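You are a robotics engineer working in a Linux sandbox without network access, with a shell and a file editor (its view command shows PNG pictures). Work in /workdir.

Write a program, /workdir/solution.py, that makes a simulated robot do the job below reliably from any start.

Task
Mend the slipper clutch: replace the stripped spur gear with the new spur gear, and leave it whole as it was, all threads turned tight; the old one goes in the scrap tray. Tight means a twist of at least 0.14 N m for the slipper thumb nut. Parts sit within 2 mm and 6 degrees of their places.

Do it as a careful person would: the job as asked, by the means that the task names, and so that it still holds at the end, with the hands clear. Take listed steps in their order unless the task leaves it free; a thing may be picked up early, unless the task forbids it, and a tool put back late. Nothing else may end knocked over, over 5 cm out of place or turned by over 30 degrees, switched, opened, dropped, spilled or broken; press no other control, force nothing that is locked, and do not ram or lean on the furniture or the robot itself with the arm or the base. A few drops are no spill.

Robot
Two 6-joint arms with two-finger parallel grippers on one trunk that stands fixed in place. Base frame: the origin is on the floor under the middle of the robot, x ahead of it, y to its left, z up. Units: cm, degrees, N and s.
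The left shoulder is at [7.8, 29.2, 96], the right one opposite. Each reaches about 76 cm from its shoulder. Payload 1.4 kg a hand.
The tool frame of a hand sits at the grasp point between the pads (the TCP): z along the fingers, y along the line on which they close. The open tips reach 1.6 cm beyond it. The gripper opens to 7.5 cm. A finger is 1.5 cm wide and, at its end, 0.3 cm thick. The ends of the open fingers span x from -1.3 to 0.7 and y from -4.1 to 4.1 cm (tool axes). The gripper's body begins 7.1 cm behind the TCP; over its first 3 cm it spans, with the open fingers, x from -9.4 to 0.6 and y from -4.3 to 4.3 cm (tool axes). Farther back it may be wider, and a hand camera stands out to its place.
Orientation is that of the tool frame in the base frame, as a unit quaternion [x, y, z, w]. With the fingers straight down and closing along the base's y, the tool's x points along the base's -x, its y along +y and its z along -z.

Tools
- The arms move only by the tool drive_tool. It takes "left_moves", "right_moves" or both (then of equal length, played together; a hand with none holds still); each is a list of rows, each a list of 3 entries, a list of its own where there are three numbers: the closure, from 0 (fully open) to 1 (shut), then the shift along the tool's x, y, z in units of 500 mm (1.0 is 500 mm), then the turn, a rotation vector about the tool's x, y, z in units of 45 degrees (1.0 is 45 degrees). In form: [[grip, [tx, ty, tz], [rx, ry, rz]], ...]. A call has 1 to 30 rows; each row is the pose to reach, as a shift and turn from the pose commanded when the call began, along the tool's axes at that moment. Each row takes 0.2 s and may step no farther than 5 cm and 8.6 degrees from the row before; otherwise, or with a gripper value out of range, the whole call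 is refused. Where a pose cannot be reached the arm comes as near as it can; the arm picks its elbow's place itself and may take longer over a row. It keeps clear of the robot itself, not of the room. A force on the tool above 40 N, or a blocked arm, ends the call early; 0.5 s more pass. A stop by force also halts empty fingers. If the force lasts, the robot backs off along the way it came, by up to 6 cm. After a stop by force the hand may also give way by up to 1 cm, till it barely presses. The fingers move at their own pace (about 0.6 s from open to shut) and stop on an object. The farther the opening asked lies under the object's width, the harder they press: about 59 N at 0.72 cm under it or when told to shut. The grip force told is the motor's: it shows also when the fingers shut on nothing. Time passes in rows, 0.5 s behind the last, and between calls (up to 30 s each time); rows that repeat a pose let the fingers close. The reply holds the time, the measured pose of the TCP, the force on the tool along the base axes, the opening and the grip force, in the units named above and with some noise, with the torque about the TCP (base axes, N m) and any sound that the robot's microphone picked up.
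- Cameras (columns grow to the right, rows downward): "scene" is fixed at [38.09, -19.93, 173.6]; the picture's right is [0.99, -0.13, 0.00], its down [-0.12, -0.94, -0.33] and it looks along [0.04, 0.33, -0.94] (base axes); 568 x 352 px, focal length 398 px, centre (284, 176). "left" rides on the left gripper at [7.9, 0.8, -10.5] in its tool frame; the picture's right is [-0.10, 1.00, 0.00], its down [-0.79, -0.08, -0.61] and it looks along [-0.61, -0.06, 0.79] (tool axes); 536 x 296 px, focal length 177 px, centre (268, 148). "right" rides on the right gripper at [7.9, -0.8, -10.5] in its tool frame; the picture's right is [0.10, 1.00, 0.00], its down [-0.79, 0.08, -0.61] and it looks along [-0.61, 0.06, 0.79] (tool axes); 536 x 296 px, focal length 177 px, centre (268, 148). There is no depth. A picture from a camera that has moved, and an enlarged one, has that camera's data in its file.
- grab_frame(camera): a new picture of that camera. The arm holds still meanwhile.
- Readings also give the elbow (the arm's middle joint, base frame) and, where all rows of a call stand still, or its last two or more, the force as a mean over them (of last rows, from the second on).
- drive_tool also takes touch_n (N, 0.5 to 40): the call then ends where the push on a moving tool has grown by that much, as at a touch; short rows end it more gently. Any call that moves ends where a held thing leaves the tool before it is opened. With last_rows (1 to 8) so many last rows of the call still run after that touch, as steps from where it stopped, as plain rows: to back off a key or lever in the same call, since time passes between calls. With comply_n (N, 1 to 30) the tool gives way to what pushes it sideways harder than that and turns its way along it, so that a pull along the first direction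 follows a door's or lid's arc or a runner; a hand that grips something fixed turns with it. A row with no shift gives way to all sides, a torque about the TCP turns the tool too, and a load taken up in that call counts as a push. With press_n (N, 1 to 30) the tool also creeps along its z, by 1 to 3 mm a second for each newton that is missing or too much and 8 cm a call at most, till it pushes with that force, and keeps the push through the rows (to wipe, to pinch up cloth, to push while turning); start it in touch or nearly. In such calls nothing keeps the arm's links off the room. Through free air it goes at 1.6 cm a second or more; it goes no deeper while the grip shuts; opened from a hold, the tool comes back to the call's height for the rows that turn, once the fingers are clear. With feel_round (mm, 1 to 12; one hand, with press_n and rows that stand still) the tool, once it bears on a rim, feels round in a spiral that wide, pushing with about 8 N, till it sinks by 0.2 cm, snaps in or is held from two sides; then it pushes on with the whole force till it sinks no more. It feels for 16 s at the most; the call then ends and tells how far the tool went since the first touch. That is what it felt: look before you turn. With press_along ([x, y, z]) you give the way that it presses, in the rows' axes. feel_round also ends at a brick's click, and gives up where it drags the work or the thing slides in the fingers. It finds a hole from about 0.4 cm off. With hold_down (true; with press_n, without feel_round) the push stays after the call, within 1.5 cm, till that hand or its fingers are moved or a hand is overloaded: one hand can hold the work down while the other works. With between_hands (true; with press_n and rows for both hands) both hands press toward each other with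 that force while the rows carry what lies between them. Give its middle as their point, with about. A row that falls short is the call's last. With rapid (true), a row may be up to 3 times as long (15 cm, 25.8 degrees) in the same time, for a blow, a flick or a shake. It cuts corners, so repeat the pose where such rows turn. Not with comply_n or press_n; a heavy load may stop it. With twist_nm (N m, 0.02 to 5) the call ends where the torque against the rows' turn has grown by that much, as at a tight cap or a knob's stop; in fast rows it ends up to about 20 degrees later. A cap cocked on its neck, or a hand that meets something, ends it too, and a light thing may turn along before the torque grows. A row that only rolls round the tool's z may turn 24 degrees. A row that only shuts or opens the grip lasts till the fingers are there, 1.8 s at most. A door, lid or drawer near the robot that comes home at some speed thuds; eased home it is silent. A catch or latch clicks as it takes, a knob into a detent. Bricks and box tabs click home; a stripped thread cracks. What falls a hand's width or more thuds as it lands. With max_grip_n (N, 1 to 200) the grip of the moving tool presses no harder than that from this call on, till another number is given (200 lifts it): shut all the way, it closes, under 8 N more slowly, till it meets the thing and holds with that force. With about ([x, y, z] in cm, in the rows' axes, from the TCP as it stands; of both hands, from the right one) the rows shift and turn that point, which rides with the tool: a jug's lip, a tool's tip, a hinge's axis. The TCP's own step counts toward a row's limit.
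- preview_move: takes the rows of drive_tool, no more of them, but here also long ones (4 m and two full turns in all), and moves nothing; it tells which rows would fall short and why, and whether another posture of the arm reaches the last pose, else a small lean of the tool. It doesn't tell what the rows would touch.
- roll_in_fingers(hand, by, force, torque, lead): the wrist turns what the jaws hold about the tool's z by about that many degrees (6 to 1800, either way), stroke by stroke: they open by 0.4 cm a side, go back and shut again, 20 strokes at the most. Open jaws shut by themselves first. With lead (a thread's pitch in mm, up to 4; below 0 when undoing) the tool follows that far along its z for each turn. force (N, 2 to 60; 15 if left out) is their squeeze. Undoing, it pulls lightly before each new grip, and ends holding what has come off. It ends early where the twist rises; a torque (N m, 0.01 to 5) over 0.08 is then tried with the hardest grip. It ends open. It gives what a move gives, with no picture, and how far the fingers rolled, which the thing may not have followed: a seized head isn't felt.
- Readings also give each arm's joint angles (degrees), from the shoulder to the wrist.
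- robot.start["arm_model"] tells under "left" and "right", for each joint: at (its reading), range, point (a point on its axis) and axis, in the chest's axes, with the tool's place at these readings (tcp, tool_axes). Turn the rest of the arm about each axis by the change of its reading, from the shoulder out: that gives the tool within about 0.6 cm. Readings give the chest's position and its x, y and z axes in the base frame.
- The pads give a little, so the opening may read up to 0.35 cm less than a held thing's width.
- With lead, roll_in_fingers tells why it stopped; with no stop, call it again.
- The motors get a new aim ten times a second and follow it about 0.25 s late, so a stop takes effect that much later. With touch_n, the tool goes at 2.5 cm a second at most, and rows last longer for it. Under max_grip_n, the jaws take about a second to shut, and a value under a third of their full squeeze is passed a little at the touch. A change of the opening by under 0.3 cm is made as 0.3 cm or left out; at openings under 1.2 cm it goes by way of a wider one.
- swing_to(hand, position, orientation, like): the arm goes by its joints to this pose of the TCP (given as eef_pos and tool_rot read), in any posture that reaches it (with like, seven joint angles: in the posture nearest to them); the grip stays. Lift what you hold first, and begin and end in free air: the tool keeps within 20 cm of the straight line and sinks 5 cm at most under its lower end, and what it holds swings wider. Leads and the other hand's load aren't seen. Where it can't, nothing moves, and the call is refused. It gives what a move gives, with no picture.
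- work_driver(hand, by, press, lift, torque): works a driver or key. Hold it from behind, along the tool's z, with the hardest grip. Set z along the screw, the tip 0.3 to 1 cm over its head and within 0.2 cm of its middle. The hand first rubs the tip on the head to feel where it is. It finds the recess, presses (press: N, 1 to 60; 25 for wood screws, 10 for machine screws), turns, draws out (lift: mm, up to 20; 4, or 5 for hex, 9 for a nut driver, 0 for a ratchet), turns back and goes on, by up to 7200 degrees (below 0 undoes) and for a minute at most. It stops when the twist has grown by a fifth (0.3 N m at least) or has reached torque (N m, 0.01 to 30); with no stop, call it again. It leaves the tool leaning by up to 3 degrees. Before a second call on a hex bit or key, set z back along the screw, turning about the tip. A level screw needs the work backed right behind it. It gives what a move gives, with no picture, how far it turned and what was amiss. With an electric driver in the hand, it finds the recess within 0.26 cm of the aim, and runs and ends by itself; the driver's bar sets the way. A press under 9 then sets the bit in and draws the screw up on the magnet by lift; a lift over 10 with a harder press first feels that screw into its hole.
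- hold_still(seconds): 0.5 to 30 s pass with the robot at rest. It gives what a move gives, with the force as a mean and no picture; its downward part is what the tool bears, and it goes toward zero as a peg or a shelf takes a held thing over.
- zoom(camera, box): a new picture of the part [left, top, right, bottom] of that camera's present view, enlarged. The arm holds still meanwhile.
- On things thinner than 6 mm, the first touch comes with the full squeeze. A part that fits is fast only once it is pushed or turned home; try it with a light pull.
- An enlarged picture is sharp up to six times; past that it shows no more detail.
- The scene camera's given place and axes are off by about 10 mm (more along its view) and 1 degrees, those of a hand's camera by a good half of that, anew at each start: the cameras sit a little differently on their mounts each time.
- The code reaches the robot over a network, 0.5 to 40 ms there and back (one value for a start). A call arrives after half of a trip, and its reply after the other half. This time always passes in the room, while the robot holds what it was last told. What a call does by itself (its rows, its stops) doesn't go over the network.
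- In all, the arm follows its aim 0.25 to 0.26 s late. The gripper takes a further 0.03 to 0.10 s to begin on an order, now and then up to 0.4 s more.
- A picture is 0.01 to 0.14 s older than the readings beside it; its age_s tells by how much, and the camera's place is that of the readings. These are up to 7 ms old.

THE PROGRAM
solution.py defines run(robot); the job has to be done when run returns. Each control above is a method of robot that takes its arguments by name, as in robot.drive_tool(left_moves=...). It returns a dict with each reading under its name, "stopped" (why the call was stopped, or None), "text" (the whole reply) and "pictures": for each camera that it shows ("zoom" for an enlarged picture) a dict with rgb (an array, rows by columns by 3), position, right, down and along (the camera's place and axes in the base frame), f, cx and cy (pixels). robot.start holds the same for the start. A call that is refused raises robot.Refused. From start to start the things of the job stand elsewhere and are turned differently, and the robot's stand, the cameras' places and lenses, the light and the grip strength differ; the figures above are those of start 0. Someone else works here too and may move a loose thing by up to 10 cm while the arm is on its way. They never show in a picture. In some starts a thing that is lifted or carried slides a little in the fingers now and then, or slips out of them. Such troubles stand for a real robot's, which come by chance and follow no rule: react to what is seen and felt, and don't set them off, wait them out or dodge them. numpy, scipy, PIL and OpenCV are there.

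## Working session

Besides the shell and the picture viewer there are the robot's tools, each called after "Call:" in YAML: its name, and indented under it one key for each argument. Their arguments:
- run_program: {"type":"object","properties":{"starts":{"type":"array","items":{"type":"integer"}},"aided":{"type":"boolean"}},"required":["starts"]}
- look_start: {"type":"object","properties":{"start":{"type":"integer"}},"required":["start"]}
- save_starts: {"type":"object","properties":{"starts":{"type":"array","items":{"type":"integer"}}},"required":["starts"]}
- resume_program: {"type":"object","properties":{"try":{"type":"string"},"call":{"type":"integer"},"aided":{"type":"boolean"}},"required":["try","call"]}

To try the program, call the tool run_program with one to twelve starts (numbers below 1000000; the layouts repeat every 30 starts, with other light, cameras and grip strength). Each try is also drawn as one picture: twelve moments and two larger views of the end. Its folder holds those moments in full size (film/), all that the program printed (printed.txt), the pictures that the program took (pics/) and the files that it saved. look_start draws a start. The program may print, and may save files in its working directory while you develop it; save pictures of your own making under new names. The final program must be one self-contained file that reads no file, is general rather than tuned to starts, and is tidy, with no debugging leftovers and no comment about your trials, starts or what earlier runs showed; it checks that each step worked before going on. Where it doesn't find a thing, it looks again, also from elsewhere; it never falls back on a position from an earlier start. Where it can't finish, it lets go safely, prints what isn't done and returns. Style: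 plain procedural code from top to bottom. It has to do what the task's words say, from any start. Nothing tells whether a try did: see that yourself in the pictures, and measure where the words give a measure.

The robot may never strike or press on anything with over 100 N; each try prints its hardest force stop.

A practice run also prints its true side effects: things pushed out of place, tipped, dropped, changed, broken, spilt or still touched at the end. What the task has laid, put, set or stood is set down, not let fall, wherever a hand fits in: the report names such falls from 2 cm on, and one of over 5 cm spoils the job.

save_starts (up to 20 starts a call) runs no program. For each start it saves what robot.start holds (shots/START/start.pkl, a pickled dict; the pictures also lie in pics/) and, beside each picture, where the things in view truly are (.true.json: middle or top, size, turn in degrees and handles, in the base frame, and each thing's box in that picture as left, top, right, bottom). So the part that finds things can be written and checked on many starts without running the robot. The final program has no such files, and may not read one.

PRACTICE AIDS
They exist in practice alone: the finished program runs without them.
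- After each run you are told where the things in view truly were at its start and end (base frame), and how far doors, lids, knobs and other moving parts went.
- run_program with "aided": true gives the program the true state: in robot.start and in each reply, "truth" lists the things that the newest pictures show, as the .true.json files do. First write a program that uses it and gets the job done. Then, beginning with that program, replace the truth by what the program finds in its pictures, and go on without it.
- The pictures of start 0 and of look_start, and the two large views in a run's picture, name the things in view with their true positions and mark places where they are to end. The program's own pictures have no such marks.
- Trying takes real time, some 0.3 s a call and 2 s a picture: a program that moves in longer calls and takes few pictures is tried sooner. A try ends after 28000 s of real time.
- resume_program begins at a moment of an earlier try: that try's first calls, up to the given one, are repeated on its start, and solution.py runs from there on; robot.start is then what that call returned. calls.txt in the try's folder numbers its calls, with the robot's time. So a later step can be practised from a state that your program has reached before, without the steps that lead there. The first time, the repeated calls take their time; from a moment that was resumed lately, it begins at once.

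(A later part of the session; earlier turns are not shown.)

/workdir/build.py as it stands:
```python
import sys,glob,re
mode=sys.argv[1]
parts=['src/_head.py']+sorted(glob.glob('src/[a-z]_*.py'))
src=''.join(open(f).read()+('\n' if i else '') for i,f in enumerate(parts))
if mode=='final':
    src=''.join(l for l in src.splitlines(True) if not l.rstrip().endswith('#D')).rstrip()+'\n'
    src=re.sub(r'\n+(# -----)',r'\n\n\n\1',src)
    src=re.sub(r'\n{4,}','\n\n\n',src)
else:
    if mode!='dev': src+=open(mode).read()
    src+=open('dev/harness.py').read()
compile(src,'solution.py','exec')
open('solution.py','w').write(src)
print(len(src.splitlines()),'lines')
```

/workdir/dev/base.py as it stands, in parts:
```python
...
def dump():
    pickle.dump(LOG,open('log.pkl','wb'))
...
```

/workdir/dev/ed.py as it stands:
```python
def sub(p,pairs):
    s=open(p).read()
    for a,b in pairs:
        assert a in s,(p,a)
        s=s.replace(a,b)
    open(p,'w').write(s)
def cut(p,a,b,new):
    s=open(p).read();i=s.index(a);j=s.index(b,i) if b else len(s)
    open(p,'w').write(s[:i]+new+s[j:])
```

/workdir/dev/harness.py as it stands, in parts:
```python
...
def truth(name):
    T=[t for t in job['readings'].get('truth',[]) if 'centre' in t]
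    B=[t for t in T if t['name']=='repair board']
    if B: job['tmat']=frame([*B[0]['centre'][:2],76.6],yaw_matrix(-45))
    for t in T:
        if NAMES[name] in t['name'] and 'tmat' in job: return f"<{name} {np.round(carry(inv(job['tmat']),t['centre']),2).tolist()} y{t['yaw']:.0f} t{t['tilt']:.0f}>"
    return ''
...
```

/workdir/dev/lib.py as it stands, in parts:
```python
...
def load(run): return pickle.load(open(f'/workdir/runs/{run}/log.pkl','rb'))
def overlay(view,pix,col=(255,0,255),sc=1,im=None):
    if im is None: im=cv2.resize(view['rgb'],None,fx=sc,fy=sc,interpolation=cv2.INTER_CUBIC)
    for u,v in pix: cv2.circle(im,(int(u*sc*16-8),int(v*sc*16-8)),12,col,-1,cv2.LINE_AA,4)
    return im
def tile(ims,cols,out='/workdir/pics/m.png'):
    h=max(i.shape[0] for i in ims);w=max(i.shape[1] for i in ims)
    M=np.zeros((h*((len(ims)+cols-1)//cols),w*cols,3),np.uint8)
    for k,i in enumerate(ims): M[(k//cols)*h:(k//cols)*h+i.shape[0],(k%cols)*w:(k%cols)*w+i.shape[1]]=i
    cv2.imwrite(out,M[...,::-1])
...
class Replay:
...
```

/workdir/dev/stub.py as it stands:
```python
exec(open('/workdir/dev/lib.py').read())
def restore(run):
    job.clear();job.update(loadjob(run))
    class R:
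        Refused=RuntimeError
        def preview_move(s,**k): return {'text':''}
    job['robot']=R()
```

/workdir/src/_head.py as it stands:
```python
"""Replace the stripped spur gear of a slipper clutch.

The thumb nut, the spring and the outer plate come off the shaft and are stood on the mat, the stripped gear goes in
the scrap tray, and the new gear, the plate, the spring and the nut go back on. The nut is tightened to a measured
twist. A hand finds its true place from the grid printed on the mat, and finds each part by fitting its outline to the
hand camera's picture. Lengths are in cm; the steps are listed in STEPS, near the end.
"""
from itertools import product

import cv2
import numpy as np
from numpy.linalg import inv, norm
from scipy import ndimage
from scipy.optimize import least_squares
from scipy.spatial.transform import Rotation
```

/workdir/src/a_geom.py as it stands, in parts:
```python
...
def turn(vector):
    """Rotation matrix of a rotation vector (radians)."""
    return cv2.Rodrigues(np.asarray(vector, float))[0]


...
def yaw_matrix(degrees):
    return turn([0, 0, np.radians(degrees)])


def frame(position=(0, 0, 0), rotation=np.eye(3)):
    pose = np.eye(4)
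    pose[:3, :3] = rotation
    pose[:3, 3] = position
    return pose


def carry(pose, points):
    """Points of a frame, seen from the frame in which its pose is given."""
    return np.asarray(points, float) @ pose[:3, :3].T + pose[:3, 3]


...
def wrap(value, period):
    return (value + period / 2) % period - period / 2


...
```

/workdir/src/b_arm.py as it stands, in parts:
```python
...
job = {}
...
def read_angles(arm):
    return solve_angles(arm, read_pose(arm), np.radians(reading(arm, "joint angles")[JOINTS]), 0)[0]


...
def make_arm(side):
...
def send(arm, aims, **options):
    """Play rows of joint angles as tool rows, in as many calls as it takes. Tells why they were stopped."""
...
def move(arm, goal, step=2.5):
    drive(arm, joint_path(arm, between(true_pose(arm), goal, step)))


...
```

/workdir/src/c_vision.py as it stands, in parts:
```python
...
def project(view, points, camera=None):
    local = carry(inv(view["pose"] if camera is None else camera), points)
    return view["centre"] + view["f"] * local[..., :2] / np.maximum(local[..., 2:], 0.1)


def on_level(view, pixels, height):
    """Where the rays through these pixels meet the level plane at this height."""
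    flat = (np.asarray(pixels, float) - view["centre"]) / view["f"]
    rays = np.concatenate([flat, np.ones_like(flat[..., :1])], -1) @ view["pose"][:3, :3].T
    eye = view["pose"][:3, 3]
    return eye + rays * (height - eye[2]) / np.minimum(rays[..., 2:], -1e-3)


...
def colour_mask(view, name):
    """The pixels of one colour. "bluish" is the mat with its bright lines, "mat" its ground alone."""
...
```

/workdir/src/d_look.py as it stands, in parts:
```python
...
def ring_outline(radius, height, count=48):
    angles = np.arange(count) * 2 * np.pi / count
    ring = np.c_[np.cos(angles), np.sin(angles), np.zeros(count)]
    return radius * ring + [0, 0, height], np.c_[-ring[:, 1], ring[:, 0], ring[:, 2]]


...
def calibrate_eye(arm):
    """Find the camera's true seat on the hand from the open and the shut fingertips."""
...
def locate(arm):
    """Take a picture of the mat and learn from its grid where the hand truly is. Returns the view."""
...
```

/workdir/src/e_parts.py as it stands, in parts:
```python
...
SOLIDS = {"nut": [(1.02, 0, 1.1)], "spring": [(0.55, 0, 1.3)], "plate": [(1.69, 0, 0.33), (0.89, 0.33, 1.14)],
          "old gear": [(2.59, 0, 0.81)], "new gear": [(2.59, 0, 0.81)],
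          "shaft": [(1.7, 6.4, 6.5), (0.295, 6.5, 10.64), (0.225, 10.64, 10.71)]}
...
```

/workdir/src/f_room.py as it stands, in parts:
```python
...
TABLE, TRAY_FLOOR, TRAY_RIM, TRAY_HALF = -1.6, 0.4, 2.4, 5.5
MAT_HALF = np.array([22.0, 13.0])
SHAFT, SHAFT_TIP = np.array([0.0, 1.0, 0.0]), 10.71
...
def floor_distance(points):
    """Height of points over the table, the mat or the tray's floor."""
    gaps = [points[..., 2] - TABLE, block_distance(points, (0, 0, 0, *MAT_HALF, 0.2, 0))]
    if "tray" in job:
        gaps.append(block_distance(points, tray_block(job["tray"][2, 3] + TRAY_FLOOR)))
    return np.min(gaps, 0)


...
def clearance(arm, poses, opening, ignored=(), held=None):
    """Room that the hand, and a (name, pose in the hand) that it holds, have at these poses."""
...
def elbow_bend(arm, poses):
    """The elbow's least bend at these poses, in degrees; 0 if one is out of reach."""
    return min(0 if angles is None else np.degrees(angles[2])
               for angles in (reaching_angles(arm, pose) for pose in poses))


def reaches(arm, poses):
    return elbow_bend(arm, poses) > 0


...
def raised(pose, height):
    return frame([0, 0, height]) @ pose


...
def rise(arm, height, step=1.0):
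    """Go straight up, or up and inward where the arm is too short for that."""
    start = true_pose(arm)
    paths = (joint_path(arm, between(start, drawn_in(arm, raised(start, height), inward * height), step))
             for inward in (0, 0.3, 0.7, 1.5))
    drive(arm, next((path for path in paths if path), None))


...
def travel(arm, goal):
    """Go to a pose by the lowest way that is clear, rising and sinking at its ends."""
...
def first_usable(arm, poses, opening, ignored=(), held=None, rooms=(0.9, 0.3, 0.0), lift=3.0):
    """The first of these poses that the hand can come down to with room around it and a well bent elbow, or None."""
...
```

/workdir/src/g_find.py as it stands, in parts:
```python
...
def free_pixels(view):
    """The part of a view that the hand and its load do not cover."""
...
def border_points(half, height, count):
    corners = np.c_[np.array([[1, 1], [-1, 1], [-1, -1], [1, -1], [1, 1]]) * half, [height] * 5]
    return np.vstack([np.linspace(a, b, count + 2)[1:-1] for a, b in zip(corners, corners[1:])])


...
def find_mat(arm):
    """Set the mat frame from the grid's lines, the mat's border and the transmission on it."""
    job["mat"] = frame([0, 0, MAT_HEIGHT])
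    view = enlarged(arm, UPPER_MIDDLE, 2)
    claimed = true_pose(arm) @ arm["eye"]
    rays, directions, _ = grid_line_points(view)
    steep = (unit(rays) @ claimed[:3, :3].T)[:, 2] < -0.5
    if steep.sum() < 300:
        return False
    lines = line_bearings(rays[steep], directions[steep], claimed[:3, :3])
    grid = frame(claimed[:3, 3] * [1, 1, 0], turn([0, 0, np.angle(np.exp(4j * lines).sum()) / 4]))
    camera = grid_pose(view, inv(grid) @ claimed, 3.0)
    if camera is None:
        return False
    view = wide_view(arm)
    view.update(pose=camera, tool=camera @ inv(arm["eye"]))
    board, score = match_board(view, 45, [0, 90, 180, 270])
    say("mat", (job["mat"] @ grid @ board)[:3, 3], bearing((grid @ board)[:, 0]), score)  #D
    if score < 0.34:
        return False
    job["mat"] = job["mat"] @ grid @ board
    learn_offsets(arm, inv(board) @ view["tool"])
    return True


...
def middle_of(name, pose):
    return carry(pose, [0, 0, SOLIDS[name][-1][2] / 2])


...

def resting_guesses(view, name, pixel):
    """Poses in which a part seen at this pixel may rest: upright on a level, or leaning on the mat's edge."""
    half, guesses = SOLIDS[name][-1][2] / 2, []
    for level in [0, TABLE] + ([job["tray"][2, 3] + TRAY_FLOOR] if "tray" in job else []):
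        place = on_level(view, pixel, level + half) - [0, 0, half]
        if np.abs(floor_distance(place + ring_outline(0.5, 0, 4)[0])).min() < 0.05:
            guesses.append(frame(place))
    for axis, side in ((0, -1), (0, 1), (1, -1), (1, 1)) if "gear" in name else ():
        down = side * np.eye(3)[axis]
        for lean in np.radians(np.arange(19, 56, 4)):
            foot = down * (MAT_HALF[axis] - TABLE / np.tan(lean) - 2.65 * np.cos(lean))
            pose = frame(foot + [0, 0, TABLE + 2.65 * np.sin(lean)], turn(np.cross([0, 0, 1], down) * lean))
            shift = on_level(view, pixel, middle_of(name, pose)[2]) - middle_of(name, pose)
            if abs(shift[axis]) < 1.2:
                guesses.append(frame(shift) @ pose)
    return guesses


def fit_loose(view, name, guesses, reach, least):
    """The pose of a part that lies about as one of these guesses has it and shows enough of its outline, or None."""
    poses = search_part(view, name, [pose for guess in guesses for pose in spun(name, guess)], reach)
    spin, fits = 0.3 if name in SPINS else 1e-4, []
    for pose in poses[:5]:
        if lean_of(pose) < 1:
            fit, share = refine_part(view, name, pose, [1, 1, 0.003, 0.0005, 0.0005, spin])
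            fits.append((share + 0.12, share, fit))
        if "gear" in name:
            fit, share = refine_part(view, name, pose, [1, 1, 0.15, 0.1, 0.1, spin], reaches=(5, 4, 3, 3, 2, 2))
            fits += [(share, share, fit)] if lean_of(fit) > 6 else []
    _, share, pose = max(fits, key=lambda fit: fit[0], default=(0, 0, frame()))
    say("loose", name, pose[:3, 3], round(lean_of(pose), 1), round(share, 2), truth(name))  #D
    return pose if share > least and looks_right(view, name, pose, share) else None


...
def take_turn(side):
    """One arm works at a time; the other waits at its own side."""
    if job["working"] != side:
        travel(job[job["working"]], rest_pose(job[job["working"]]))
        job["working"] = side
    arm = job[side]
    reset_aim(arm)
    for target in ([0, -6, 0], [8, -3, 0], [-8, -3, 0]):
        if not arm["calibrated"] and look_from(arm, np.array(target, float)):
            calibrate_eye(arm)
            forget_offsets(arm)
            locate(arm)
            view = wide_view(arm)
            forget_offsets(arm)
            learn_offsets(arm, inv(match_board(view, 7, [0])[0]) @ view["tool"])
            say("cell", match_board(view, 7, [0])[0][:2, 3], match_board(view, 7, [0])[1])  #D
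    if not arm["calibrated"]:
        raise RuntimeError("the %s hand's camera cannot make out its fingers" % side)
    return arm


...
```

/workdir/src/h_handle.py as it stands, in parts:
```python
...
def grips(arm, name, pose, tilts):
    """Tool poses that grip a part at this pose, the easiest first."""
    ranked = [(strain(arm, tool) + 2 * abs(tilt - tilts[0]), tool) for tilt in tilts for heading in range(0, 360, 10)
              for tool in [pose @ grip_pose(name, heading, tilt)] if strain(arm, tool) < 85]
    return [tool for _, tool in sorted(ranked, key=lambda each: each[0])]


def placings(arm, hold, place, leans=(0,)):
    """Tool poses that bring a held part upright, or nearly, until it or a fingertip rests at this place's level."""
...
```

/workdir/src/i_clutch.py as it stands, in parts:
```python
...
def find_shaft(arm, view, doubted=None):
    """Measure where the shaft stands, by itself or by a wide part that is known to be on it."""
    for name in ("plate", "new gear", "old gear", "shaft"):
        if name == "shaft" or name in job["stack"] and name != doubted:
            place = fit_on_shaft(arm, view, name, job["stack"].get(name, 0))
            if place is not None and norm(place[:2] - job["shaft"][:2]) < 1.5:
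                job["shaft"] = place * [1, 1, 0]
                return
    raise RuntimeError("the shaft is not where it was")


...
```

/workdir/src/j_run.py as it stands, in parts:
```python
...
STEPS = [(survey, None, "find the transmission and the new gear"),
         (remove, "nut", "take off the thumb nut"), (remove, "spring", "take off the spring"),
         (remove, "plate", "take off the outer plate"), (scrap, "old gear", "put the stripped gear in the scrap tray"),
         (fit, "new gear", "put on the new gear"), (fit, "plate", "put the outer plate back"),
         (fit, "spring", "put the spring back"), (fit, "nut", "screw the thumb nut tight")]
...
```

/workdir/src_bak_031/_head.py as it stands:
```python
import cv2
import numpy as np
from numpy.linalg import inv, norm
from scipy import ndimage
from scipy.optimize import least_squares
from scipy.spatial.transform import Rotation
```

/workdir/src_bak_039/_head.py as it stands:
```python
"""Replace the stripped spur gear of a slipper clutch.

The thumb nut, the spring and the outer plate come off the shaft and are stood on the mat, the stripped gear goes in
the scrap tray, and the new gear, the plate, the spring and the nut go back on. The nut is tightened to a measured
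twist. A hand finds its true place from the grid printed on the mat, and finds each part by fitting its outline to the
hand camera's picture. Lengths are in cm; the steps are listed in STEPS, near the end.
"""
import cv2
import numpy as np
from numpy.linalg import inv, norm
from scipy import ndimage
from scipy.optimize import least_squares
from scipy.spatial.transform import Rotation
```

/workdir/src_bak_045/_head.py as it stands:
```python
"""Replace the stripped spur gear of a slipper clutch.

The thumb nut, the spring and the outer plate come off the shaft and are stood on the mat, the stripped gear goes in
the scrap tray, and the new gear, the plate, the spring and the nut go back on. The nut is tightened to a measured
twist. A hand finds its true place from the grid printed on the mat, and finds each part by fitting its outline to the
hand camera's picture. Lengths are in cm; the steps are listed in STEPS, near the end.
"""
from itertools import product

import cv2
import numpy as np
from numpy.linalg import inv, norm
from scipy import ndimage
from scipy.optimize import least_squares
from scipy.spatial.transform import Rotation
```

```bash
cd /workdir && cat > dev/t_mat2.py <<'E'
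exec(open('/workdir/dev/stub.py').read())
from multiprocessing import Pool
D=pickle.load(open('/tmp/firsts.pkl','rb'))
def say(*a): pass
MB=match_board
def one(s):
    L=D[s]
    job.clear();R=Replay(L);job.update(robot=R,readings=dict(L[0][2]),mat=frame([0,0,76.6]),lying={},shaft=SHAFT,stack={})
    arm=make_arm('left')
    R.i=2;job['readings'].update(L[2][2]);arm['aim']=read_angles(arm)
    calibrate_eye(arm)
    got=[]
    global match_board
    def m(view,reach,yaws):
        r=MB(view,reach,yaws); got.append((dict(view),r[0],MB(dict(view,cast=np.ones(3)),reach,yaws)[0])); return r
    match_board=m
    find_mat(arm)
    v,b,b0=got[0]
    v['pose']=inv(b)@v['pose'];v['tool']=inv(b)@v['tool']
    return s,v,np.abs(b-b0).max()
if __name__=='__main__':
    with Pool(2) as p: R=p.map(one,sorted(D))
    print('changed',[(s,d) for s,v,d in R if d>0.01])
    pickle.dump({s:v for s,v,d in R},open('/tmp/wide.pkl','wb'))
    ims=[]
    for s,v,d in R:
        if s in (217,52,62,2,22,32):
            im=v['rgb'].copy();m=colour_mask(v,'mat');im[m]=im[m]//2+np.uint8([0,127,0]);im[~free_pixels(v)]//=2
            ims.append(overlay(v,project(v,border_points(MAT_HALF,0,30)),im=im))
    tile(ims,3,'/tmp/m.png')
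E
time python3 dev/t_mat2.py
```

```text
changed [(7, np.float64(1.0)), (11, np.float64(1.0)), (15, np.float64(1.0)), (21, np.float64(1.0)), (22, np.float64(1.0)), (24, np.float64(1.0)), (33, np.float64(1.0)), (34, np.float64(1.0)), (51, np.float64(1.0)), (62, np.float64(1.0)), (63, np.float64(1.0)), (67, np.float64(1.0)), (222, np.float64(2.0)), (231, np.float64(1.0))]
real	0m55.569s
user	1m40.246s
sys	0m8.090s
```

View /tmp/m.png

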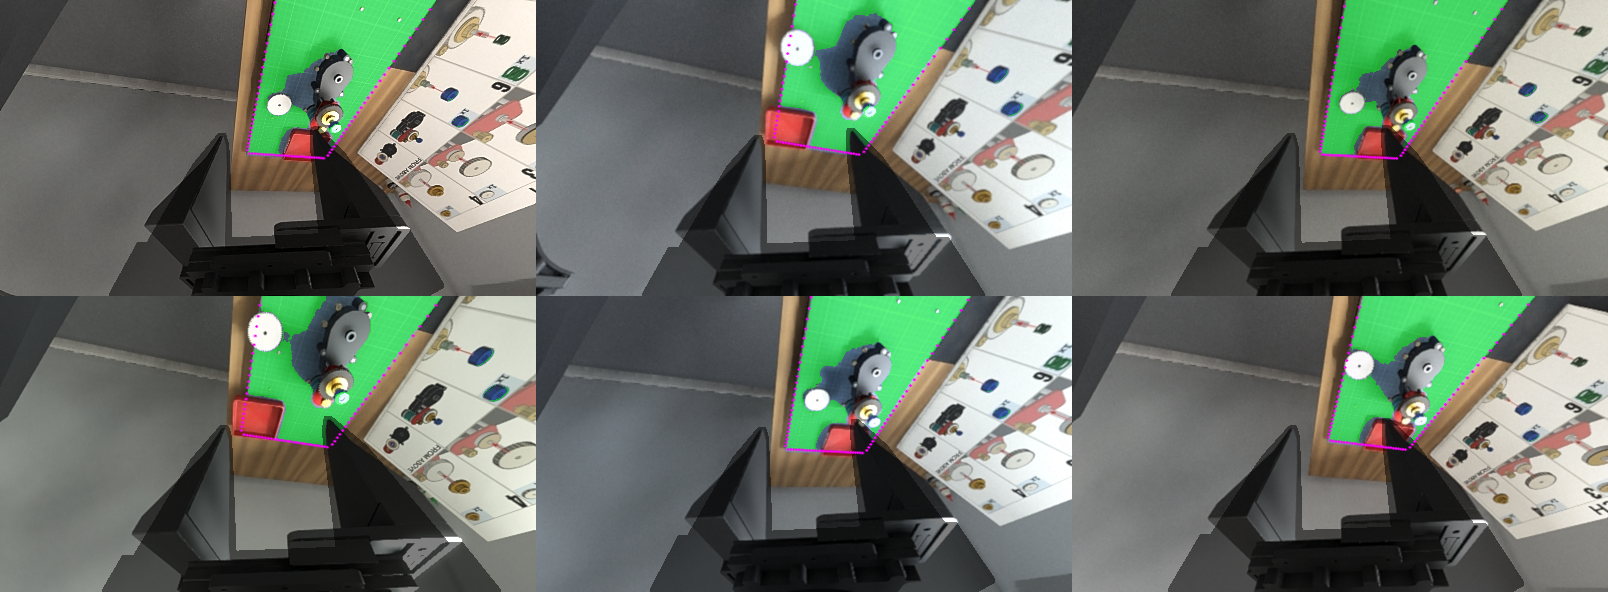

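```bash
cd /workdir && cat > dev/t_mat3.py <<'E'
exec(open('/workdir/dev/stub.py').read())
from multiprocessing import Pool
D=pickle.load(open('/tmp/firsts.pkl','rb'))
def say(*a): pass
MB=match_board
def one(s):
    L=D[s]
    job.clear();R=Replay(L);job.update(robot=R,readings=dict(L[0][2]),mat=frame([0,0,76.6]),lying={},shaft=SHAFT,stack={})
    arm=make_arm('left')
    R.i=2;job['readings'].update(L[2][2]);arm['aim']=read_angles(arm)
    calibrate_eye(arm)
    got=[]
    global match_board
    def m(view,reach,yaws):
        r=[MB(view,reach,[y]) for y in (0,90,180,270)]; k=int(np.argmax([x[1] for x in r]))
        got.append([r[(k+j)%4][1] for j in range(4)]+list(wrap(r[k][0][:2,3],5))); return r[k]
    match_board=m
    find_mat(arm)
    return [s]+got[0]
if __name__=='__main__':
    with Pool(2) as p: R=np.array(p.map(one,sorted(D)))
    print(np.percentile(R[:,1:2]-R[:,2:5],[0,2,10,50],axis=0))
    from collections import Counter
    print(Counter((int(round(a)),int(round(b))) for a,b in R[:,5:7]))
    print(R[np.abs(R[:,5:7]).max(1)>1.5])
E
time python3 dev/t_mat3.py
```

```text
[[0.163 0.007 0.118]
 [0.17  0.022 0.134]
 [0.21  0.066 0.19 ]
 [0.352 0.167 0.346]]
Counter({(0, 0): 59, (-1, 0): 16, (0, 1): 4, (1, 0): 1})
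[]
real	0m42.424s
user	1m17.577s
sys	0m5.381s
```

```bash
cd /workdir && cat > /tmp/e.py <<'E'
exec(open('/workdir/dev/ed.py').read())
sub('src/g_find.py',[('''    board, score = match_board(view, 45, [0, 90, 180, 270])
''','''    # The work is laid out for the robot, so the mat's y axis points away from it.
    yaws = [yaw for yaw in (0, 90, 180, 270) if (grid[:3, :3] @ yaw_matrix(yaw))[:, 1] @ grid[:3, 3] > 0]
    board, score = match_board(view, 45, yaws)
'''),('''    if score < 0.34:''','''    if score < 0.32:'''),
('''    """One arm works at a time; the other waits at its own side."""''','''    """One arm works at a time; the other waits at its own side. An arm that is not calibrated takes its bearings."""''')])
sub('src/i_clutch.py',[('''                return
    raise RuntimeError("the shaft is not where it was")''','''                return
    arm["calibrated"] = bool(arm["holds"])
    raise RuntimeError("the shaft is not where it was")''')])
E
python3 /tmp/e.py && cat dev/exp_far.py && cat > dev/exp_cell.py <<'E'

_survey=survey
def survey2(_):
    _survey(_)
    if job['robot'].start.get('truth') is not None and not job.get('spoilt'):
        job['spoilt']=1
        job['mat']=job['mat']@frame([-5,0,0])
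        for k in job['lying']: job['lying'][k]=frame([5,0,0])@job['lying'][k]
        job['tray']=frame([5,0,0])@job['tray']
        say('SPOILT')
STEPS[0]=(survey2,)+STEPS[0][1:]
E
python3 build.py dev/exp_cell.py
```

```text
def run(robot):
    import time
    job.update({"robot": robot, "readings": dict(robot.start), "mat": frame([0, 0, MAT_HEIGHT]), "lying": {}})
    job.update(left=make_arm("left"), right=make_arm("right"))
    arm = job["left"]
    eye0 = arm["eye"].copy()
    move(job["right"], rest_pose(job["right"]))
    def go(deg, n):
        a = read_angles(arm); b = np.radians(deg)
        drive(arm, list(np.linspace(a, b, n + 1)))
    def raw(deg, n, still):
        origin = inv(forward(arm, arm["aim"])[0])
        aims = list(np.linspace(arm["aim"], np.radians(deg), n + 1)[1:]); aims += [aims[-1]] * still
        t0 = job['readings']['t']
        r = call("drive_tool", left_moves=[tool_row(arm, origin @ forward(arm, a)[0]) for a in aims])
        arm["aim"] = aims[-1]
        zs, el = [reading(arm, 'eef_pos')[2]], [reading(arm, 'joint angles')[3]]
        for i in range(3):
            time.sleep(0.25)
            p = make_view(call('zoom', camera='left', box=[0, 0, 60, 30])['pictures']['zoom'])['claimed'] @ inv(eye0)
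            zs.append(p[2, 3]); el.append(np.degrees(solve_angles(arm, p, arm['aim'], 0)[0][2]))
        call('hold_still', seconds=0.5)
        say(deg, n, still, 'took', round(r['t'] - t0, 1), 'z-aim', np.round(np.array(zs) - forward(arm, arm['aim'])[0][2, 3], 2), 'el', np.round(el, 1), r['stopped'])
    go([30, 45, 60, 45, 99, 20], 14)
    A, B, C = [30, 56, 42, 43, 99, 20], [30, 65, 26, 49, 99, 20], [30, 65, 33, 42, 99, 20]
    go(A, 8)
    for k, still in ((1, 0), (1, 6), (1.8, 0)):
        raw(B, int(16 * k), min(still, 30 - int(16 * k))); raw(C, int(7 * k), still); raw(B, int(7 * k), still); raw(A, int(16 * k), 0)
    def lag(tag):
        res = []
        for d in ([30, 40, 70, 40, 95, 15], [25, 35, 75, 45, 90, 10], [30, 40, 70, 40, 95, 15], [35, 45, 65, 35, 100, 20], [30, 40, 70, 40, 95, 15]):
            go(d, 6); res.append(np.degrees(read_angles(arm)) - d)
        say(tag, np.mean(res[1:], 0).round(2), np.std(res[1:], 0).round(2))
    lag('plain')
    arm['aim'] = arm['aim'] + np.radians([1, -1.5, 1, 2, -1, 2]); lag('corrupt')
    for rep in range(2):
        before = reading(arm, 'eef_pos'); t0 = job['readings']['t']
        arm['aim'] = read_angles(arm)
        r = call('swing_to', hand='left', position=before.tolist(), orientation=reading(arm, 'tool_rot').tolist(), like=reading(arm, 'joint angles').tolist())
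        say('swing', r['t'] - t0, reading(arm, 'eef_pos') - before, r['text'][-200:])
        lag('swung')
        arm['aim'] = arm['aim'] - np.radians([1, -1.5, 1, 2, -1, 2])
2023 lines
```

Call:
run_program:
  starts: [222,32]
  aided: true

```text
start 222: the program ran to its end; ended at 712 s after 437 calls; force stops 0; side effects: none; picture: runs/046_start222/film.png
truly, at the start (base frame, cm): new spur gear middle [47.7, -6.3, 77.0], turned 21.0 degrees; outer slipper plate middle [45.0, 13.2, 84.5], turned -45.0 degrees; slipper thumb nut middle [45.0, 13.2, 86.9], turned -45.0 degrees; stripped spur gear middle [45.0, 13.2, 83.5], turned -45.0 degrees; scrap tray top [57.1, 4.0, 77.0], turned -45.0 degrees; transmission middle [43.3, 14.9, 81.9], turned -45.0 degrees; repair board middle [44.3, 12.5, 76.2], turned -45.0 degrees; scrap tray middle [57.1, 4.0, 77.8], turned -45.0 degrees; slipper leaflet middle [65.5, 36.3, 88.3], turned -55.0 degrees
truly, at the end (base frame, cm): inner slipper plate middle [45.1, 13.2, 82.7], turned -47.0 degrees; new spur gear middle [45.1, 13.2, 83.5], turned 32.0 degrees; outer slipper plate middle [45.1, 13.2, 84.5], turned -51.0 degrees; slipper spring middle [45.1, 13.2, 85.7], turned -63.0 degrees; slipper thumb nut middle [45.1, 13.2, 86.9], turned -53.0 degrees; stripped spur gear middle [57.7, 3.9, 77.4], turned -35.0 degrees; scrap tray top [57.1, 4.0, 77.0], turned -45.0 degrees; transmission middle [43.4, 14.9, 81.9], turned -45.0 degrees; repair board middle [44.3, 12.5, 76.2], turned -45.0 degrees; slipper leaflet middle [65.5, 36.3, 88.3], turned -55.0 degrees
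Setback: the shaft is not where it was
Setback: the new gear is not where it was
The nut holds against a twist of 0.23 N m.

start 32: the program ran to its end; ended at 754 s after 454 calls; force stops 0; side effects: none; picture: runs/046_start32/film.png
truly, at the start (base frame, cm): new spur gear middle [47.9, 12.0, 77.0], turned 145.0 degrees; outer slipper plate middle [52.1, 20.3, 84.5], turned -45.0 degrees; slipper thumb nut middle [52.1, 20.3, 86.9], turned -45.0 degrees; stripped spur gear middle [52.1, 20.3, 83.5], turned -45.0 degrees; scrap tray top [64.1, 11.1, 77.0], turned -45.0 degrees; transmission middle [50.4, 22.0, 81.9], turned -45.0 degrees; repair board middle [51.4, 19.6, 76.2], turned -45.0 degrees
truly, at the end (base frame, cm): inner slipper plate middle [52.1, 20.3, 82.7], turned -48.0 degrees; new spur gear middle [52.1, 20.3, 83.5], turned 169.0 degrees; outer slipper plate middle [52.1, 20.3, 84.5], turned -45.0 degrees; slipper spring middle [52.1, 20.3, 85.7], turned -46.0 degrees; slipper thumb nut middle [52.1, 20.3, 86.9], turned -37.0 degrees; stripped spur gear middle [64.2, 10.9, 77.4], turned -42.0 degrees; scrap tray top [64.1, 11.1, 77.0], turned -45.0 degrees; transmission middle [50.4, 22.0, 81.9], turned -45.0 degrees; repair board middle [51.4, 19.6, 76.2], turned -45.0 degrees
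Setback: the shaft is not where it was
Setback: the new gear is not where it was
The nut holds against a twist of 0.27 N m.
```

```bash
cd /workdir && cat runs/039_start218/printed.txt; ls runs/039_start218/film; cat dev/exp_drop.py; tail -3 runs/039_start218/calls.txt; grep -n "tray" runs/039_start218/*.txt | head
```

```text
Setback: the old gear slipped out of the fingers
Setback: the old gear is nowhere to be seen
Setback: no hand can get at the old gear
Setback: the old gear is not where it was
Setback: the old gear is nowhere to be seen
Setback: no hand can get at the old gear
Setback: the old gear is nowhere to be seen
Not done: put the stripped gear in the scrap tray; put on the new gear; put the outer plate back; put the spring back; screw the thumb nut tight
00_0s.png
01_27s.png
02_52s.png
03_69s.png
04_94s.png
05_120s.png
06_161s.png
07_208s.png
08_261s.png
09_305s.png
10_380s.png
11_460s.png
_send=send
DROP={'left':None}
def send(arm,aims,**o):
    aims=list(aims)
    if DROP['left'] is None:
        DROP['rng']=np.random.default_rng(int(abs(job['robot'].start['left_eef_pos'][0]*1000+job['robot'].start['right_eef_pos'][1]*77777))+DROPSEED)
        DROP['left']=int(DROP['rng'].integers(0,160))
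    if arm["holds"] and arm["holds"][0] not in job["stack"] and len(aims)>1 and held_part(arm)[2,3]>1.5 and finger_gap(arm)>0.5:
        k=DROP['left']
        if k<len(aims):
            DROP['left']=int(DROP['rng'].integers(40,200))
            if k: _send(arm,aims[:k],**o)
            name=arm["holds"][0];a=truth(name)
            arm["opening"]=finger_gap(arm)+0.7;_send(arm,[arm["aim"]]*2)
            arm["opening"]=0;_send(arm,[arm["aim"]])
            call('grab_frame',camera='scene');b=truth(name)
            if not b: call('grab_frame',camera='left');b=truth(name)
            say('DROP',a,'->',b,finger_gap(arm))
            return _send(arm,aims[k:],**o)
        DROP['left']-=len(aims)
    return _send(arm,aims,**o)
DROPSEED=0
363 456.2 s zoom
364 456.4 s zoom
365 460.1 s drive_tool
runs/039_start218/printed.txt:8:Not done: put the stripped gear in the scrap tray; put on the new gear; put the outer plate back; put the spring back; screw the thumb nut tight
```

View /workdir/runs/039_start218/film.png

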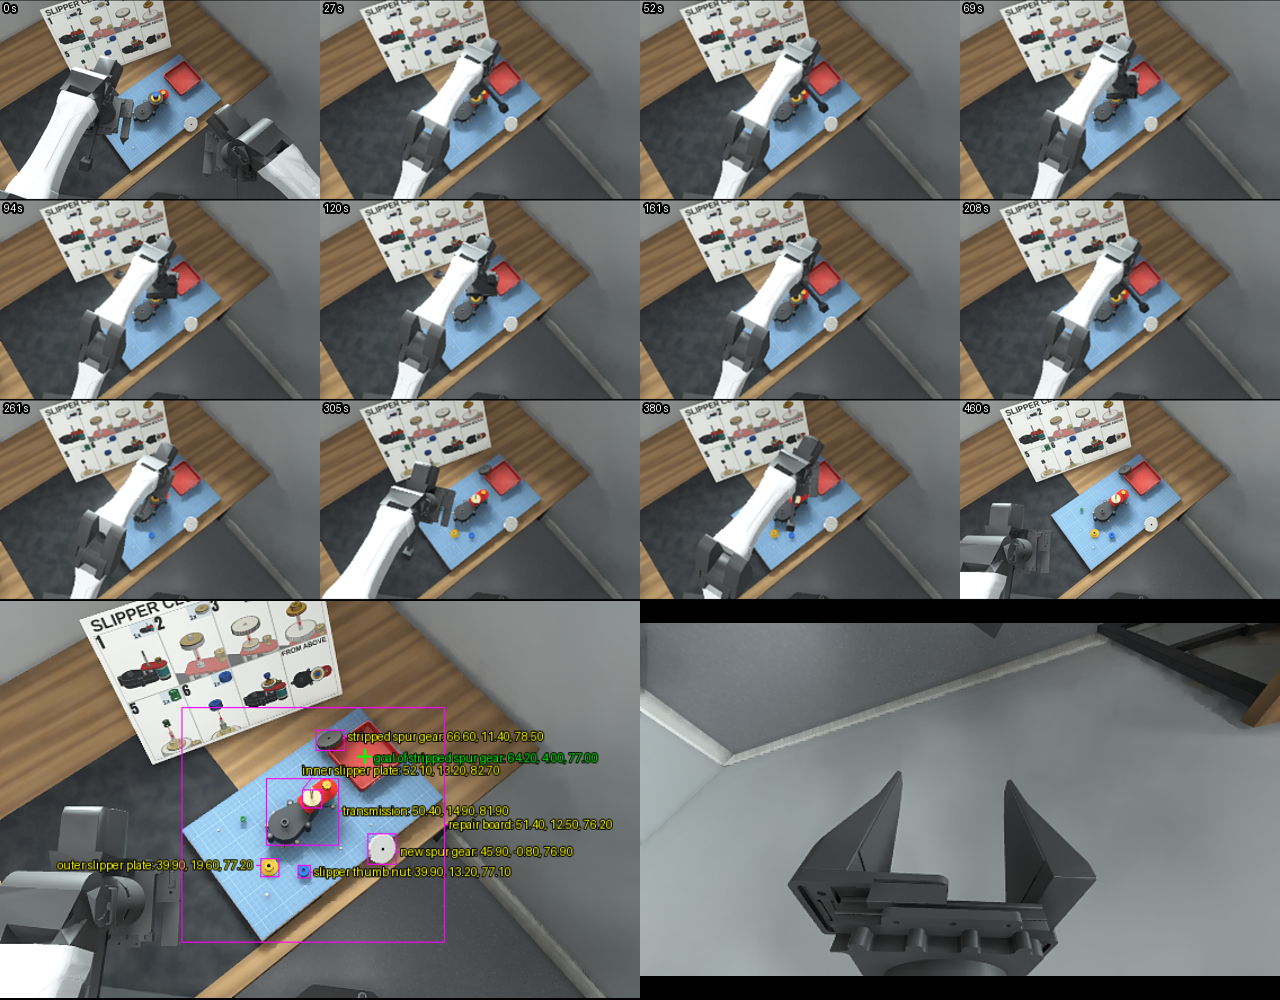

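```bash
cd /workdir && cat > /tmp/e.py <<'E'
exec(open('/workdir/dev/ed.py').read())
s=open('src/g_find.py').read()
a=s.index('def resting_guesses'); b=s.index('def fit_loose')
new='''def leaning_guesses(view, name, pixel, ledge, halves, height):
    """Poses in which a gear seen at this pixel may lean on a side of a low block that stands at the ledge's pose."""
    guesses = []
    for axis, side, lean in product((0, 1), (-1, 1), np.arange(np.arcsin(height / 5.3) + 0.03, 1, 0.07)):
        down = side * np.eye(3)[axis]
        foot = down * (halves[axis] + height / np.tan(lean) - 2.65 * np.cos(lean)) + [0, 0, 2.65 * np.sin(lean)]
        pose = ledge @ frame(foot, turn(np.cross([0, 0, 1], down) * lean))
        shift = on_level(view, pixel, middle_of(name, pose)[2]) - middle_of(name, pose)
        if abs(shift @ ledge[:3, axis]) < 1.2 and abs(shift @ ledge[:3, 1 - axis]) < halves[1 - axis] + 1:
            guesses.append(frame(shift) @ pose)
    return guesses


def resting_guesses(view, name, pixel):
    """Poses in which a part seen at this pixel may rest: upright on a level, or leaning on the mat or the tray."""
    half, guesses = SOLIDS[name][-1][2] / 2, []
    levels, ledges = [0, TABLE], [(frame([0, 0, TABLE]), MAT_HALF, -TABLE)]
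    if "tray" in job:
        levels.append(job["tray"][2, 3] + TRAY_FLOOR)
        ledges.append((job["tray"], [TRAY_HALF, TRAY_HALF], TRAY_RIM))
    for level in levels:
        place = on_level(view, pixel, level + half) - [0, 0, half]
        if np.abs(floor_distance(place + ring_outline(0.5, 0, 4)[0])).min() < 0.05:
            guesses.append(frame(place))
    for ledge in ledges if "gear" in name else ():
        guesses += leaning_guesses(view, name, pixel, *ledge)
    return guesses


'''
open('src/g_find.py','w').write(s[:a]+new+s[b:])
E
python3 /tmp/e.py && cat > dev/exp_lean.py <<'E'

_put=put_in_tray
def put_in_tray(arm):
    if not job.get('leaned'):
        job['leaned']=1
        k=int(abs(job['robot'].start['left_eef_pos'][0]*100))%2
        for side in ([(0,-1),(0,1),(-1,0)] if k else [(0,1),(0,-1),(-1,0)]):
            place=carry(job['tray'],[side[0]*6.9,side[1]*6.9,2.9])
            if not np.all(np.abs(place[:2])<MAT_HALF-1.5): continue
            tool=first_usable(arm,placings(arm,arm['holds'],place,[0,4,8]),[5.2,6.2],held=arm['holds'],rooms=[0.05])
            if tool is not None:
                travel(arm,raised(tool,2));locate(arm);move(arm,tool,0.5)
                arm['opening']=6.6;send(arm,[arm['aim']]*3)
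                h=arm['holds'];arm['holds']=None;rise(arm,4);locate(arm)
                say('LEANED',side,truth('old gear'))
                job['missing']='old gear'
                raise RuntimeError('test drop')
    return _put(arm)
def _short(robot):
    pass
STEPS[:]=[STEPS[0]]+STEPS[1:5]
E
python3 build.py dev/exp_lean.py
```

```text
2044 lines
```

Call:
run_program:
  starts: [32,52,60,63,65,70]
  aided: true

```text
start 32: the program ran to its end; ended at 384 s after 256 calls; force stops 0; side effects: none; picture: runs/047_start32/film.png
truly, at the start (base frame, cm): new spur gear middle [47.9, 12.0, 77.0], turned 145.0 degrees; outer slipper plate middle [52.1, 20.3, 84.5], turned -45.0 degrees; slipper thumb nut middle [52.1, 20.3, 86.9], turned -45.0 degrees; stripped spur gear middle [52.1, 20.3, 83.5], turned -45.0 degrees; scrap tray top [64.1, 11.1, 77.0], turned -45.0 degrees; transmission middle [50.4, 22.0, 81.9], turned -45.0 degrees; repair board middle [51.4, 19.6, 76.2], turned -45.0 degrees
truly, at the end (base frame, cm): inner slipper plate middle [52.1, 20.3, 82.7], turned -45.0 degrees; new spur gear middle [47.9, 12.0, 77.0], turned 145.0 degrees; outer slipper plate middle [38.8, 23.5, 77.2], turned -46.0 degrees; slipper thumb nut middle [44.7, 16.8, 77.1], turned -16.0 degrees; stripped spur gear middle [68.7, 16.3, 78.5], turned -62.0 degrees; scrap tray top [64.1, 11.1, 77.0], turned -45.0 degrees; transmission middle [50.4, 22.0, 81.9], turned -45.0 degrees; repair board middle [51.4, 19.6, 76.2], turned -45.0 degrees
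Setback: test drop
Setback: no hand can get at the old gear
Setback: no hand can get at the old gear
Setback: no hand can get at the old gear
Setback: no hand can get at the old gear
Setback: no hand can get at the old gear
Setback: no hand can get at the old gear
Not done: put the stripped gear in the scrap tray

start 52: the program ran to its end; ended at 352 s after 220 calls; force stops 0; side effects: none; picture: runs/047_start52/film.png
truly, at the start (base frame, cm): new spur gear middle [34.0, 13.6, 77.0], turned -123.0 degrees; outer slipper plate middle [45.0, 20.3, 84.5], turned -45.0 degrees; slipper thumb nut middle [45.0, 20.3, 86.9], turned -45.0 degrees; stripped spur gear middle [45.0, 20.3, 83.5], turned -45.0 degrees; scrap tray top [47.9, 2.1, 77.0], turned 47.0 degrees; transmission middle [43.3, 22.0, 81.9], turned -45.0 degrees; repair board middle [44.3, 19.6, 76.2], turned -45.0 degrees; scrap tray middle [47.9, 2.1, 77.8], turned 47.0 degrees; slipper leaflet middle [60.8, 42.3, 88.3], turned -36.0 degrees
truly, at the end (base frame, cm): inner slipper plate middle [45.1, 20.2, 82.7], turned -45.0 degrees; new spur gear middle [34.0, 13.6, 77.0], turned -123.0 degrees; outer slipper plate middle [52.1, 24.6, 77.2], turned -35.0 degrees; slipper thumb nut middle [43.6, 32.9, 77.1], turned 4.0 degrees; stripped spur gear middle [47.7, 2.1, 77.4], turned -75.0 degrees; scrap tray top [47.9, 2.0, 77.0], turned 47.0 degrees; transmission middle [43.3, 22.0, 81.9], turned -45.0 degrees; repair board middle [44.3, 19.6, 76.2], turned -45.0 degrees; slipper leaflet middle [60.8, 42.3, 88.3], turned -36.0 degrees
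Setback: test drop

start 60: the program ran to its end; ended at 353 s after 216 calls; force stops 0; side effects: none; picture: runs/047_start60/film.png
truly, at the start (base frame, cm): new spur gear middle [44.3, -4.8, 77.0], turned -91.0 degrees; outer slipper plate middle [45.0, 13.2, 84.5], turned -45.0 degrees; slipper thumb nut middle [45.0, 13.2, 86.9], turned -45.0 degrees; stripped spur gear middle [45.0, 13.2, 83.5], turned -45.0 degrees; scrap tray top [57.1, 4.0, 77.0], turned -45.0 degrees; transmission middle [43.3, 14.9, 81.9], turned -45.0 degrees; repair board middle [44.3, 12.5, 76.2], turned -45.0 degrees; scrap tray middle [57.1, 4.0, 77.8], turned -45.0 degrees; slipper leaflet middle [65.8, 34.5, 88.3], turned -56.0 degrees
truly, at the end (base frame, cm): inner slipper plate middle [45.1, 13.2, 82.7], turned -45.0 degrees; new spur gear middle [44.3, -4.8, 77.0], turned -90.0 degrees; outer slipper plate middle [33.0, 11.0, 77.2], turned -55.0 degrees; slipper thumb nut middle [48.0, 21.7, 77.1], turned -9.0 degrees; stripped spur gear middle [56.8, 4.3, 77.4], turned 5.0 degrees; scrap tray top [57.1, 4.0, 77.0], turned -45.0 degrees; transmission middle [43.3, 14.9, 81.9], turned -45.0 degrees; repair board middle [44.3, 12.5, 76.2], turned -45.0 degrees; slipper leaflet middle [65.8, 34.5, 88.3], turned -56.0 degrees
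Setback: test drop

start 63: the program ran to its end; ended at 341 s after 214 calls; force stops 0; side effects: none; picture: runs/047_start63/film.png
truly, at the start (base frame, cm): new spur gear middle [31.5, 10.0, 77.0], turned -51.0 degrees; outer slipper plate middle [41.5, 16.8, 84.5], turned -45.0 degrees; slipper thumb nut middle [41.5, 16.8, 86.9], turned -45.0 degrees; stripped spur gear middle [41.5, 16.8, 83.5], turned -45.0 degrees; scrap tray top [53.5, 7.6, 77.0], turned -45.0 degrees; transmission middle [39.8, 18.5, 81.9], turned -45.0 degrees; repair board middle [40.8, 16.1, 76.2], turned -45.0 degrees; scrap tray middle [53.5, 7.6, 77.8], turned -45.0 degrees; slipper leaflet middle [62.9, 37.4, 88.3], turned -52.0 degrees
truly, at the end (base frame, cm): inner slipper plate middle [41.5, 16.7, 82.7], turned -44.0 degrees; new spur gear middle [31.5, 10.0, 77.0], turned -50.0 degrees; slipper thumb nut middle [48.4, 21.0, 77.1], turned -7.0 degrees; stripped spur gear middle [53.5, 7.8, 77.4], turned -100.0 degrees; scrap tray top [53.5, 7.6, 77.0], turned -45.0 degrees; transmission middle [39.8, 18.4, 81.9], turned -45.0 degrees; repair board middle [40.8, 16.1, 76.2], turned -45.0 degrees; slipper leaflet middle [62.9, 37.4, 88.3], turned -52.0 degrees; scrap tray middle [53.5, 7.6, 77.8], turned -45.0 degrees
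Setback: test drop

start 65: the program ran to its end; ended at 385 s after 242 calls; force stops 0; side effects: none; picture: runs/047_start65/film.png
truly, at the start (base frame, cm): new spur gear middle [46.8, 1.7, 77.0], turned 116.0 degrees; outer slipper plate middle [52.1, 13.2, 84.5], turned -45.0 degrees; slipper thumb nut middle [52.1, 13.2, 86.9], turned -45.0 degrees; stripped spur gear middle [52.1, 13.2, 83.5], turned -45.0 degrees; scrap tray top [64.1, 4.0, 77.0], turned -45.0 degrees; transmission middle [50.4, 14.9, 81.9], turned -45.0 degrees; repair board middle [51.4, 12.5, 76.2], turned -45.0 degrees; scrap tray middle [64.1, 4.0, 77.8], turned -45.0 degrees
truly, at the end (base frame, cm): inner slipper plate middle [52.1, 13.2, 82.7], turned -44.0 degrees; new spur gear middle [46.8, 1.7, 77.0], turned 116.0 degrees; outer slipper plate middle [57.1, 19.3, 77.2], turned -37.0 degrees; slipper thumb nut middle [41.2, 12.3, 77.1], turned -28.0 degrees; stripped spur gear middle [62.7, 4.6, 77.4], turned 5.0 degrees; scrap tray top [64.1, 4.0, 77.0], turned -45.0 degrees; transmission middle [50.4, 14.9, 81.9], turned -45.0 degrees; repair board middle [51.4, 12.5, 76.2], turned -45.0 degrees
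Setback: test drop

start 70: the program ran to its end; ended at 360 s after 228 calls; force stops 0; side effects: none; picture: runs/047_start70/film.png
truly, at the start (base frame, cm): new spur gear middle [42.3, -13.2, 76.4], turned -80.0 degrees; outer slipper plate middle [45.0, 6.2, 84.5], turned -45.0 degrees; slipper thumb nut middle [45.0, 6.2, 86.9], turned -45.0 degrees; stripped spur gear middle [45.0, 6.2, 83.5], turned -45.0 degrees; scrap tray top [57.1, -3.0, 77.0], turned -45.0 degrees; transmission middle [43.3, 7.9, 81.9], turned -45.0 degrees; repair board middle [44.3, 5.4, 76.2], turned -45.0 degrees; scrap tray middle [57.1, -3.0, 77.8], turned -45.0 degrees
truly, at the end (base frame, cm): inner slipper plate middle [45.1, 6.1, 82.7], turned -44.0 degrees; new spur gear middle [42.3, -13.2, 76.4], turned -80.0 degrees; outer slipper plate middle [49.9, 12.4, 77.2], turned -34.0 degrees; slipper thumb nut middle [33.9, 5.2, 77.1], turned -3.0 degrees; stripped spur gear middle [61.5, 2.4, 78.5], turned -37.0 degrees; scrap tray top [57.1, -3.0, 77.0], turned -45.0 degrees; transmission middle [43.3, 7.8, 81.9], turned -45.0 degrees; repair board middle [44.3, 5.4, 76.2], turned -45.0 degrees
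Setback: test drop
Setback: no hand can get at the old gear
Setback: no hand can get at the old gear
Setback: no hand can get at the old gear
Setback: no hand can get at the old gear
Setback: no hand can get at the old gear
Setback: no hand can get at the old gear
Not done: put the stripped gear in the scrap tray
```

```bash
cd /workdir && grep -h -A0 "LEANED\|loose old" runs/047_start{32,70}/notes.txt | awk 'NR<4 || /LEANED/' | cut -c1-170; cat > /tmp/t.py <<'E'
exec(open('/workdir/dev/stub.py').read())
for run in ('047_start32','047_start70'):
    restore(run)
    lean=np.radians(35);down=np.array([0,1.,0])
    pose=job['tray']@frame(down*(5.5+2.4/np.tan(lean)-2.65*np.cos(lean))+[0,0,2.65*np.sin(lean)],turn(np.cross([0,0,1],down)*lean))
    if pose[1,3]<3: 
        print('other side')
    name='old gear';job['lying'][name]=pose;job['sidestep']=0
    for side in ('left','right'):
      arm=job[side]
      for tilt in (15,25,33,45,55,65):
        tools=[t for t in grips(arm,name,pose,(tilt,)) if reaches(arm,[t])]
        cl=[round(clearance(arm,[raised(t,3),raised(t,1),t],[5.2,6.6],[name]),2) for t in tools]
        print(run,side,tilt,[(c,round(elbow_bend(arm,[raised(t,3),t]))) for c,t in zip(cl,tools) if c>-0.1])
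E
python3 /tmp/t.py
```

```text
[172] t=307.2 LEANED (0, 1) <old gear [14.57, 9.9, 1.9] y-62 t37>
--
[185] t=316.7 loose old gear [  7.492 -10.357   0.   ] 0.0 0.13 <old gear [14.57, 9.9, 1.9] y-62 t37>
[171] t=302.9 LEANED (0, 1) <old gear [14.28, 10.04, 1.9] y-37 t36>
047_start32 left 15 []
047_start32 left 25 []
047_start32 left 33 []
047_start32 left 45 []
047_start32 left 55 []
047_start32 left 65 []
047_start32 right 15 []
047_start32 right 25 []
047_start32 right 33 []
047_start32 right 45 []
047_start32 right 55 []
047_start32 right 65 []
047_start70 left 15 []
047_start70 left 25 []
047_start70 left 33 []
047_start70 left 45 []
047_start70 left 55 [(np.float64(0.14), 0)]
047_start70 left 65 [(np.float64(0.15), 0)]
047_start70 right 15 []
047_start70 right 25 []
047_start70 right 33 []
047_start70 right 45 []
047_start70 right 55 []
047_start70 right 65 []
```

```bash
cd /workdir && python3 build.py final && cp solution.py solution_final_048.py && awk 'length>120' solution.py | wc -l && python3 -m pyflakes solution.py 2>&1 | head; python3 build.py dev
```

```text
1950 lines
0
python3.13: No module named pyflakes
2023 lines
```

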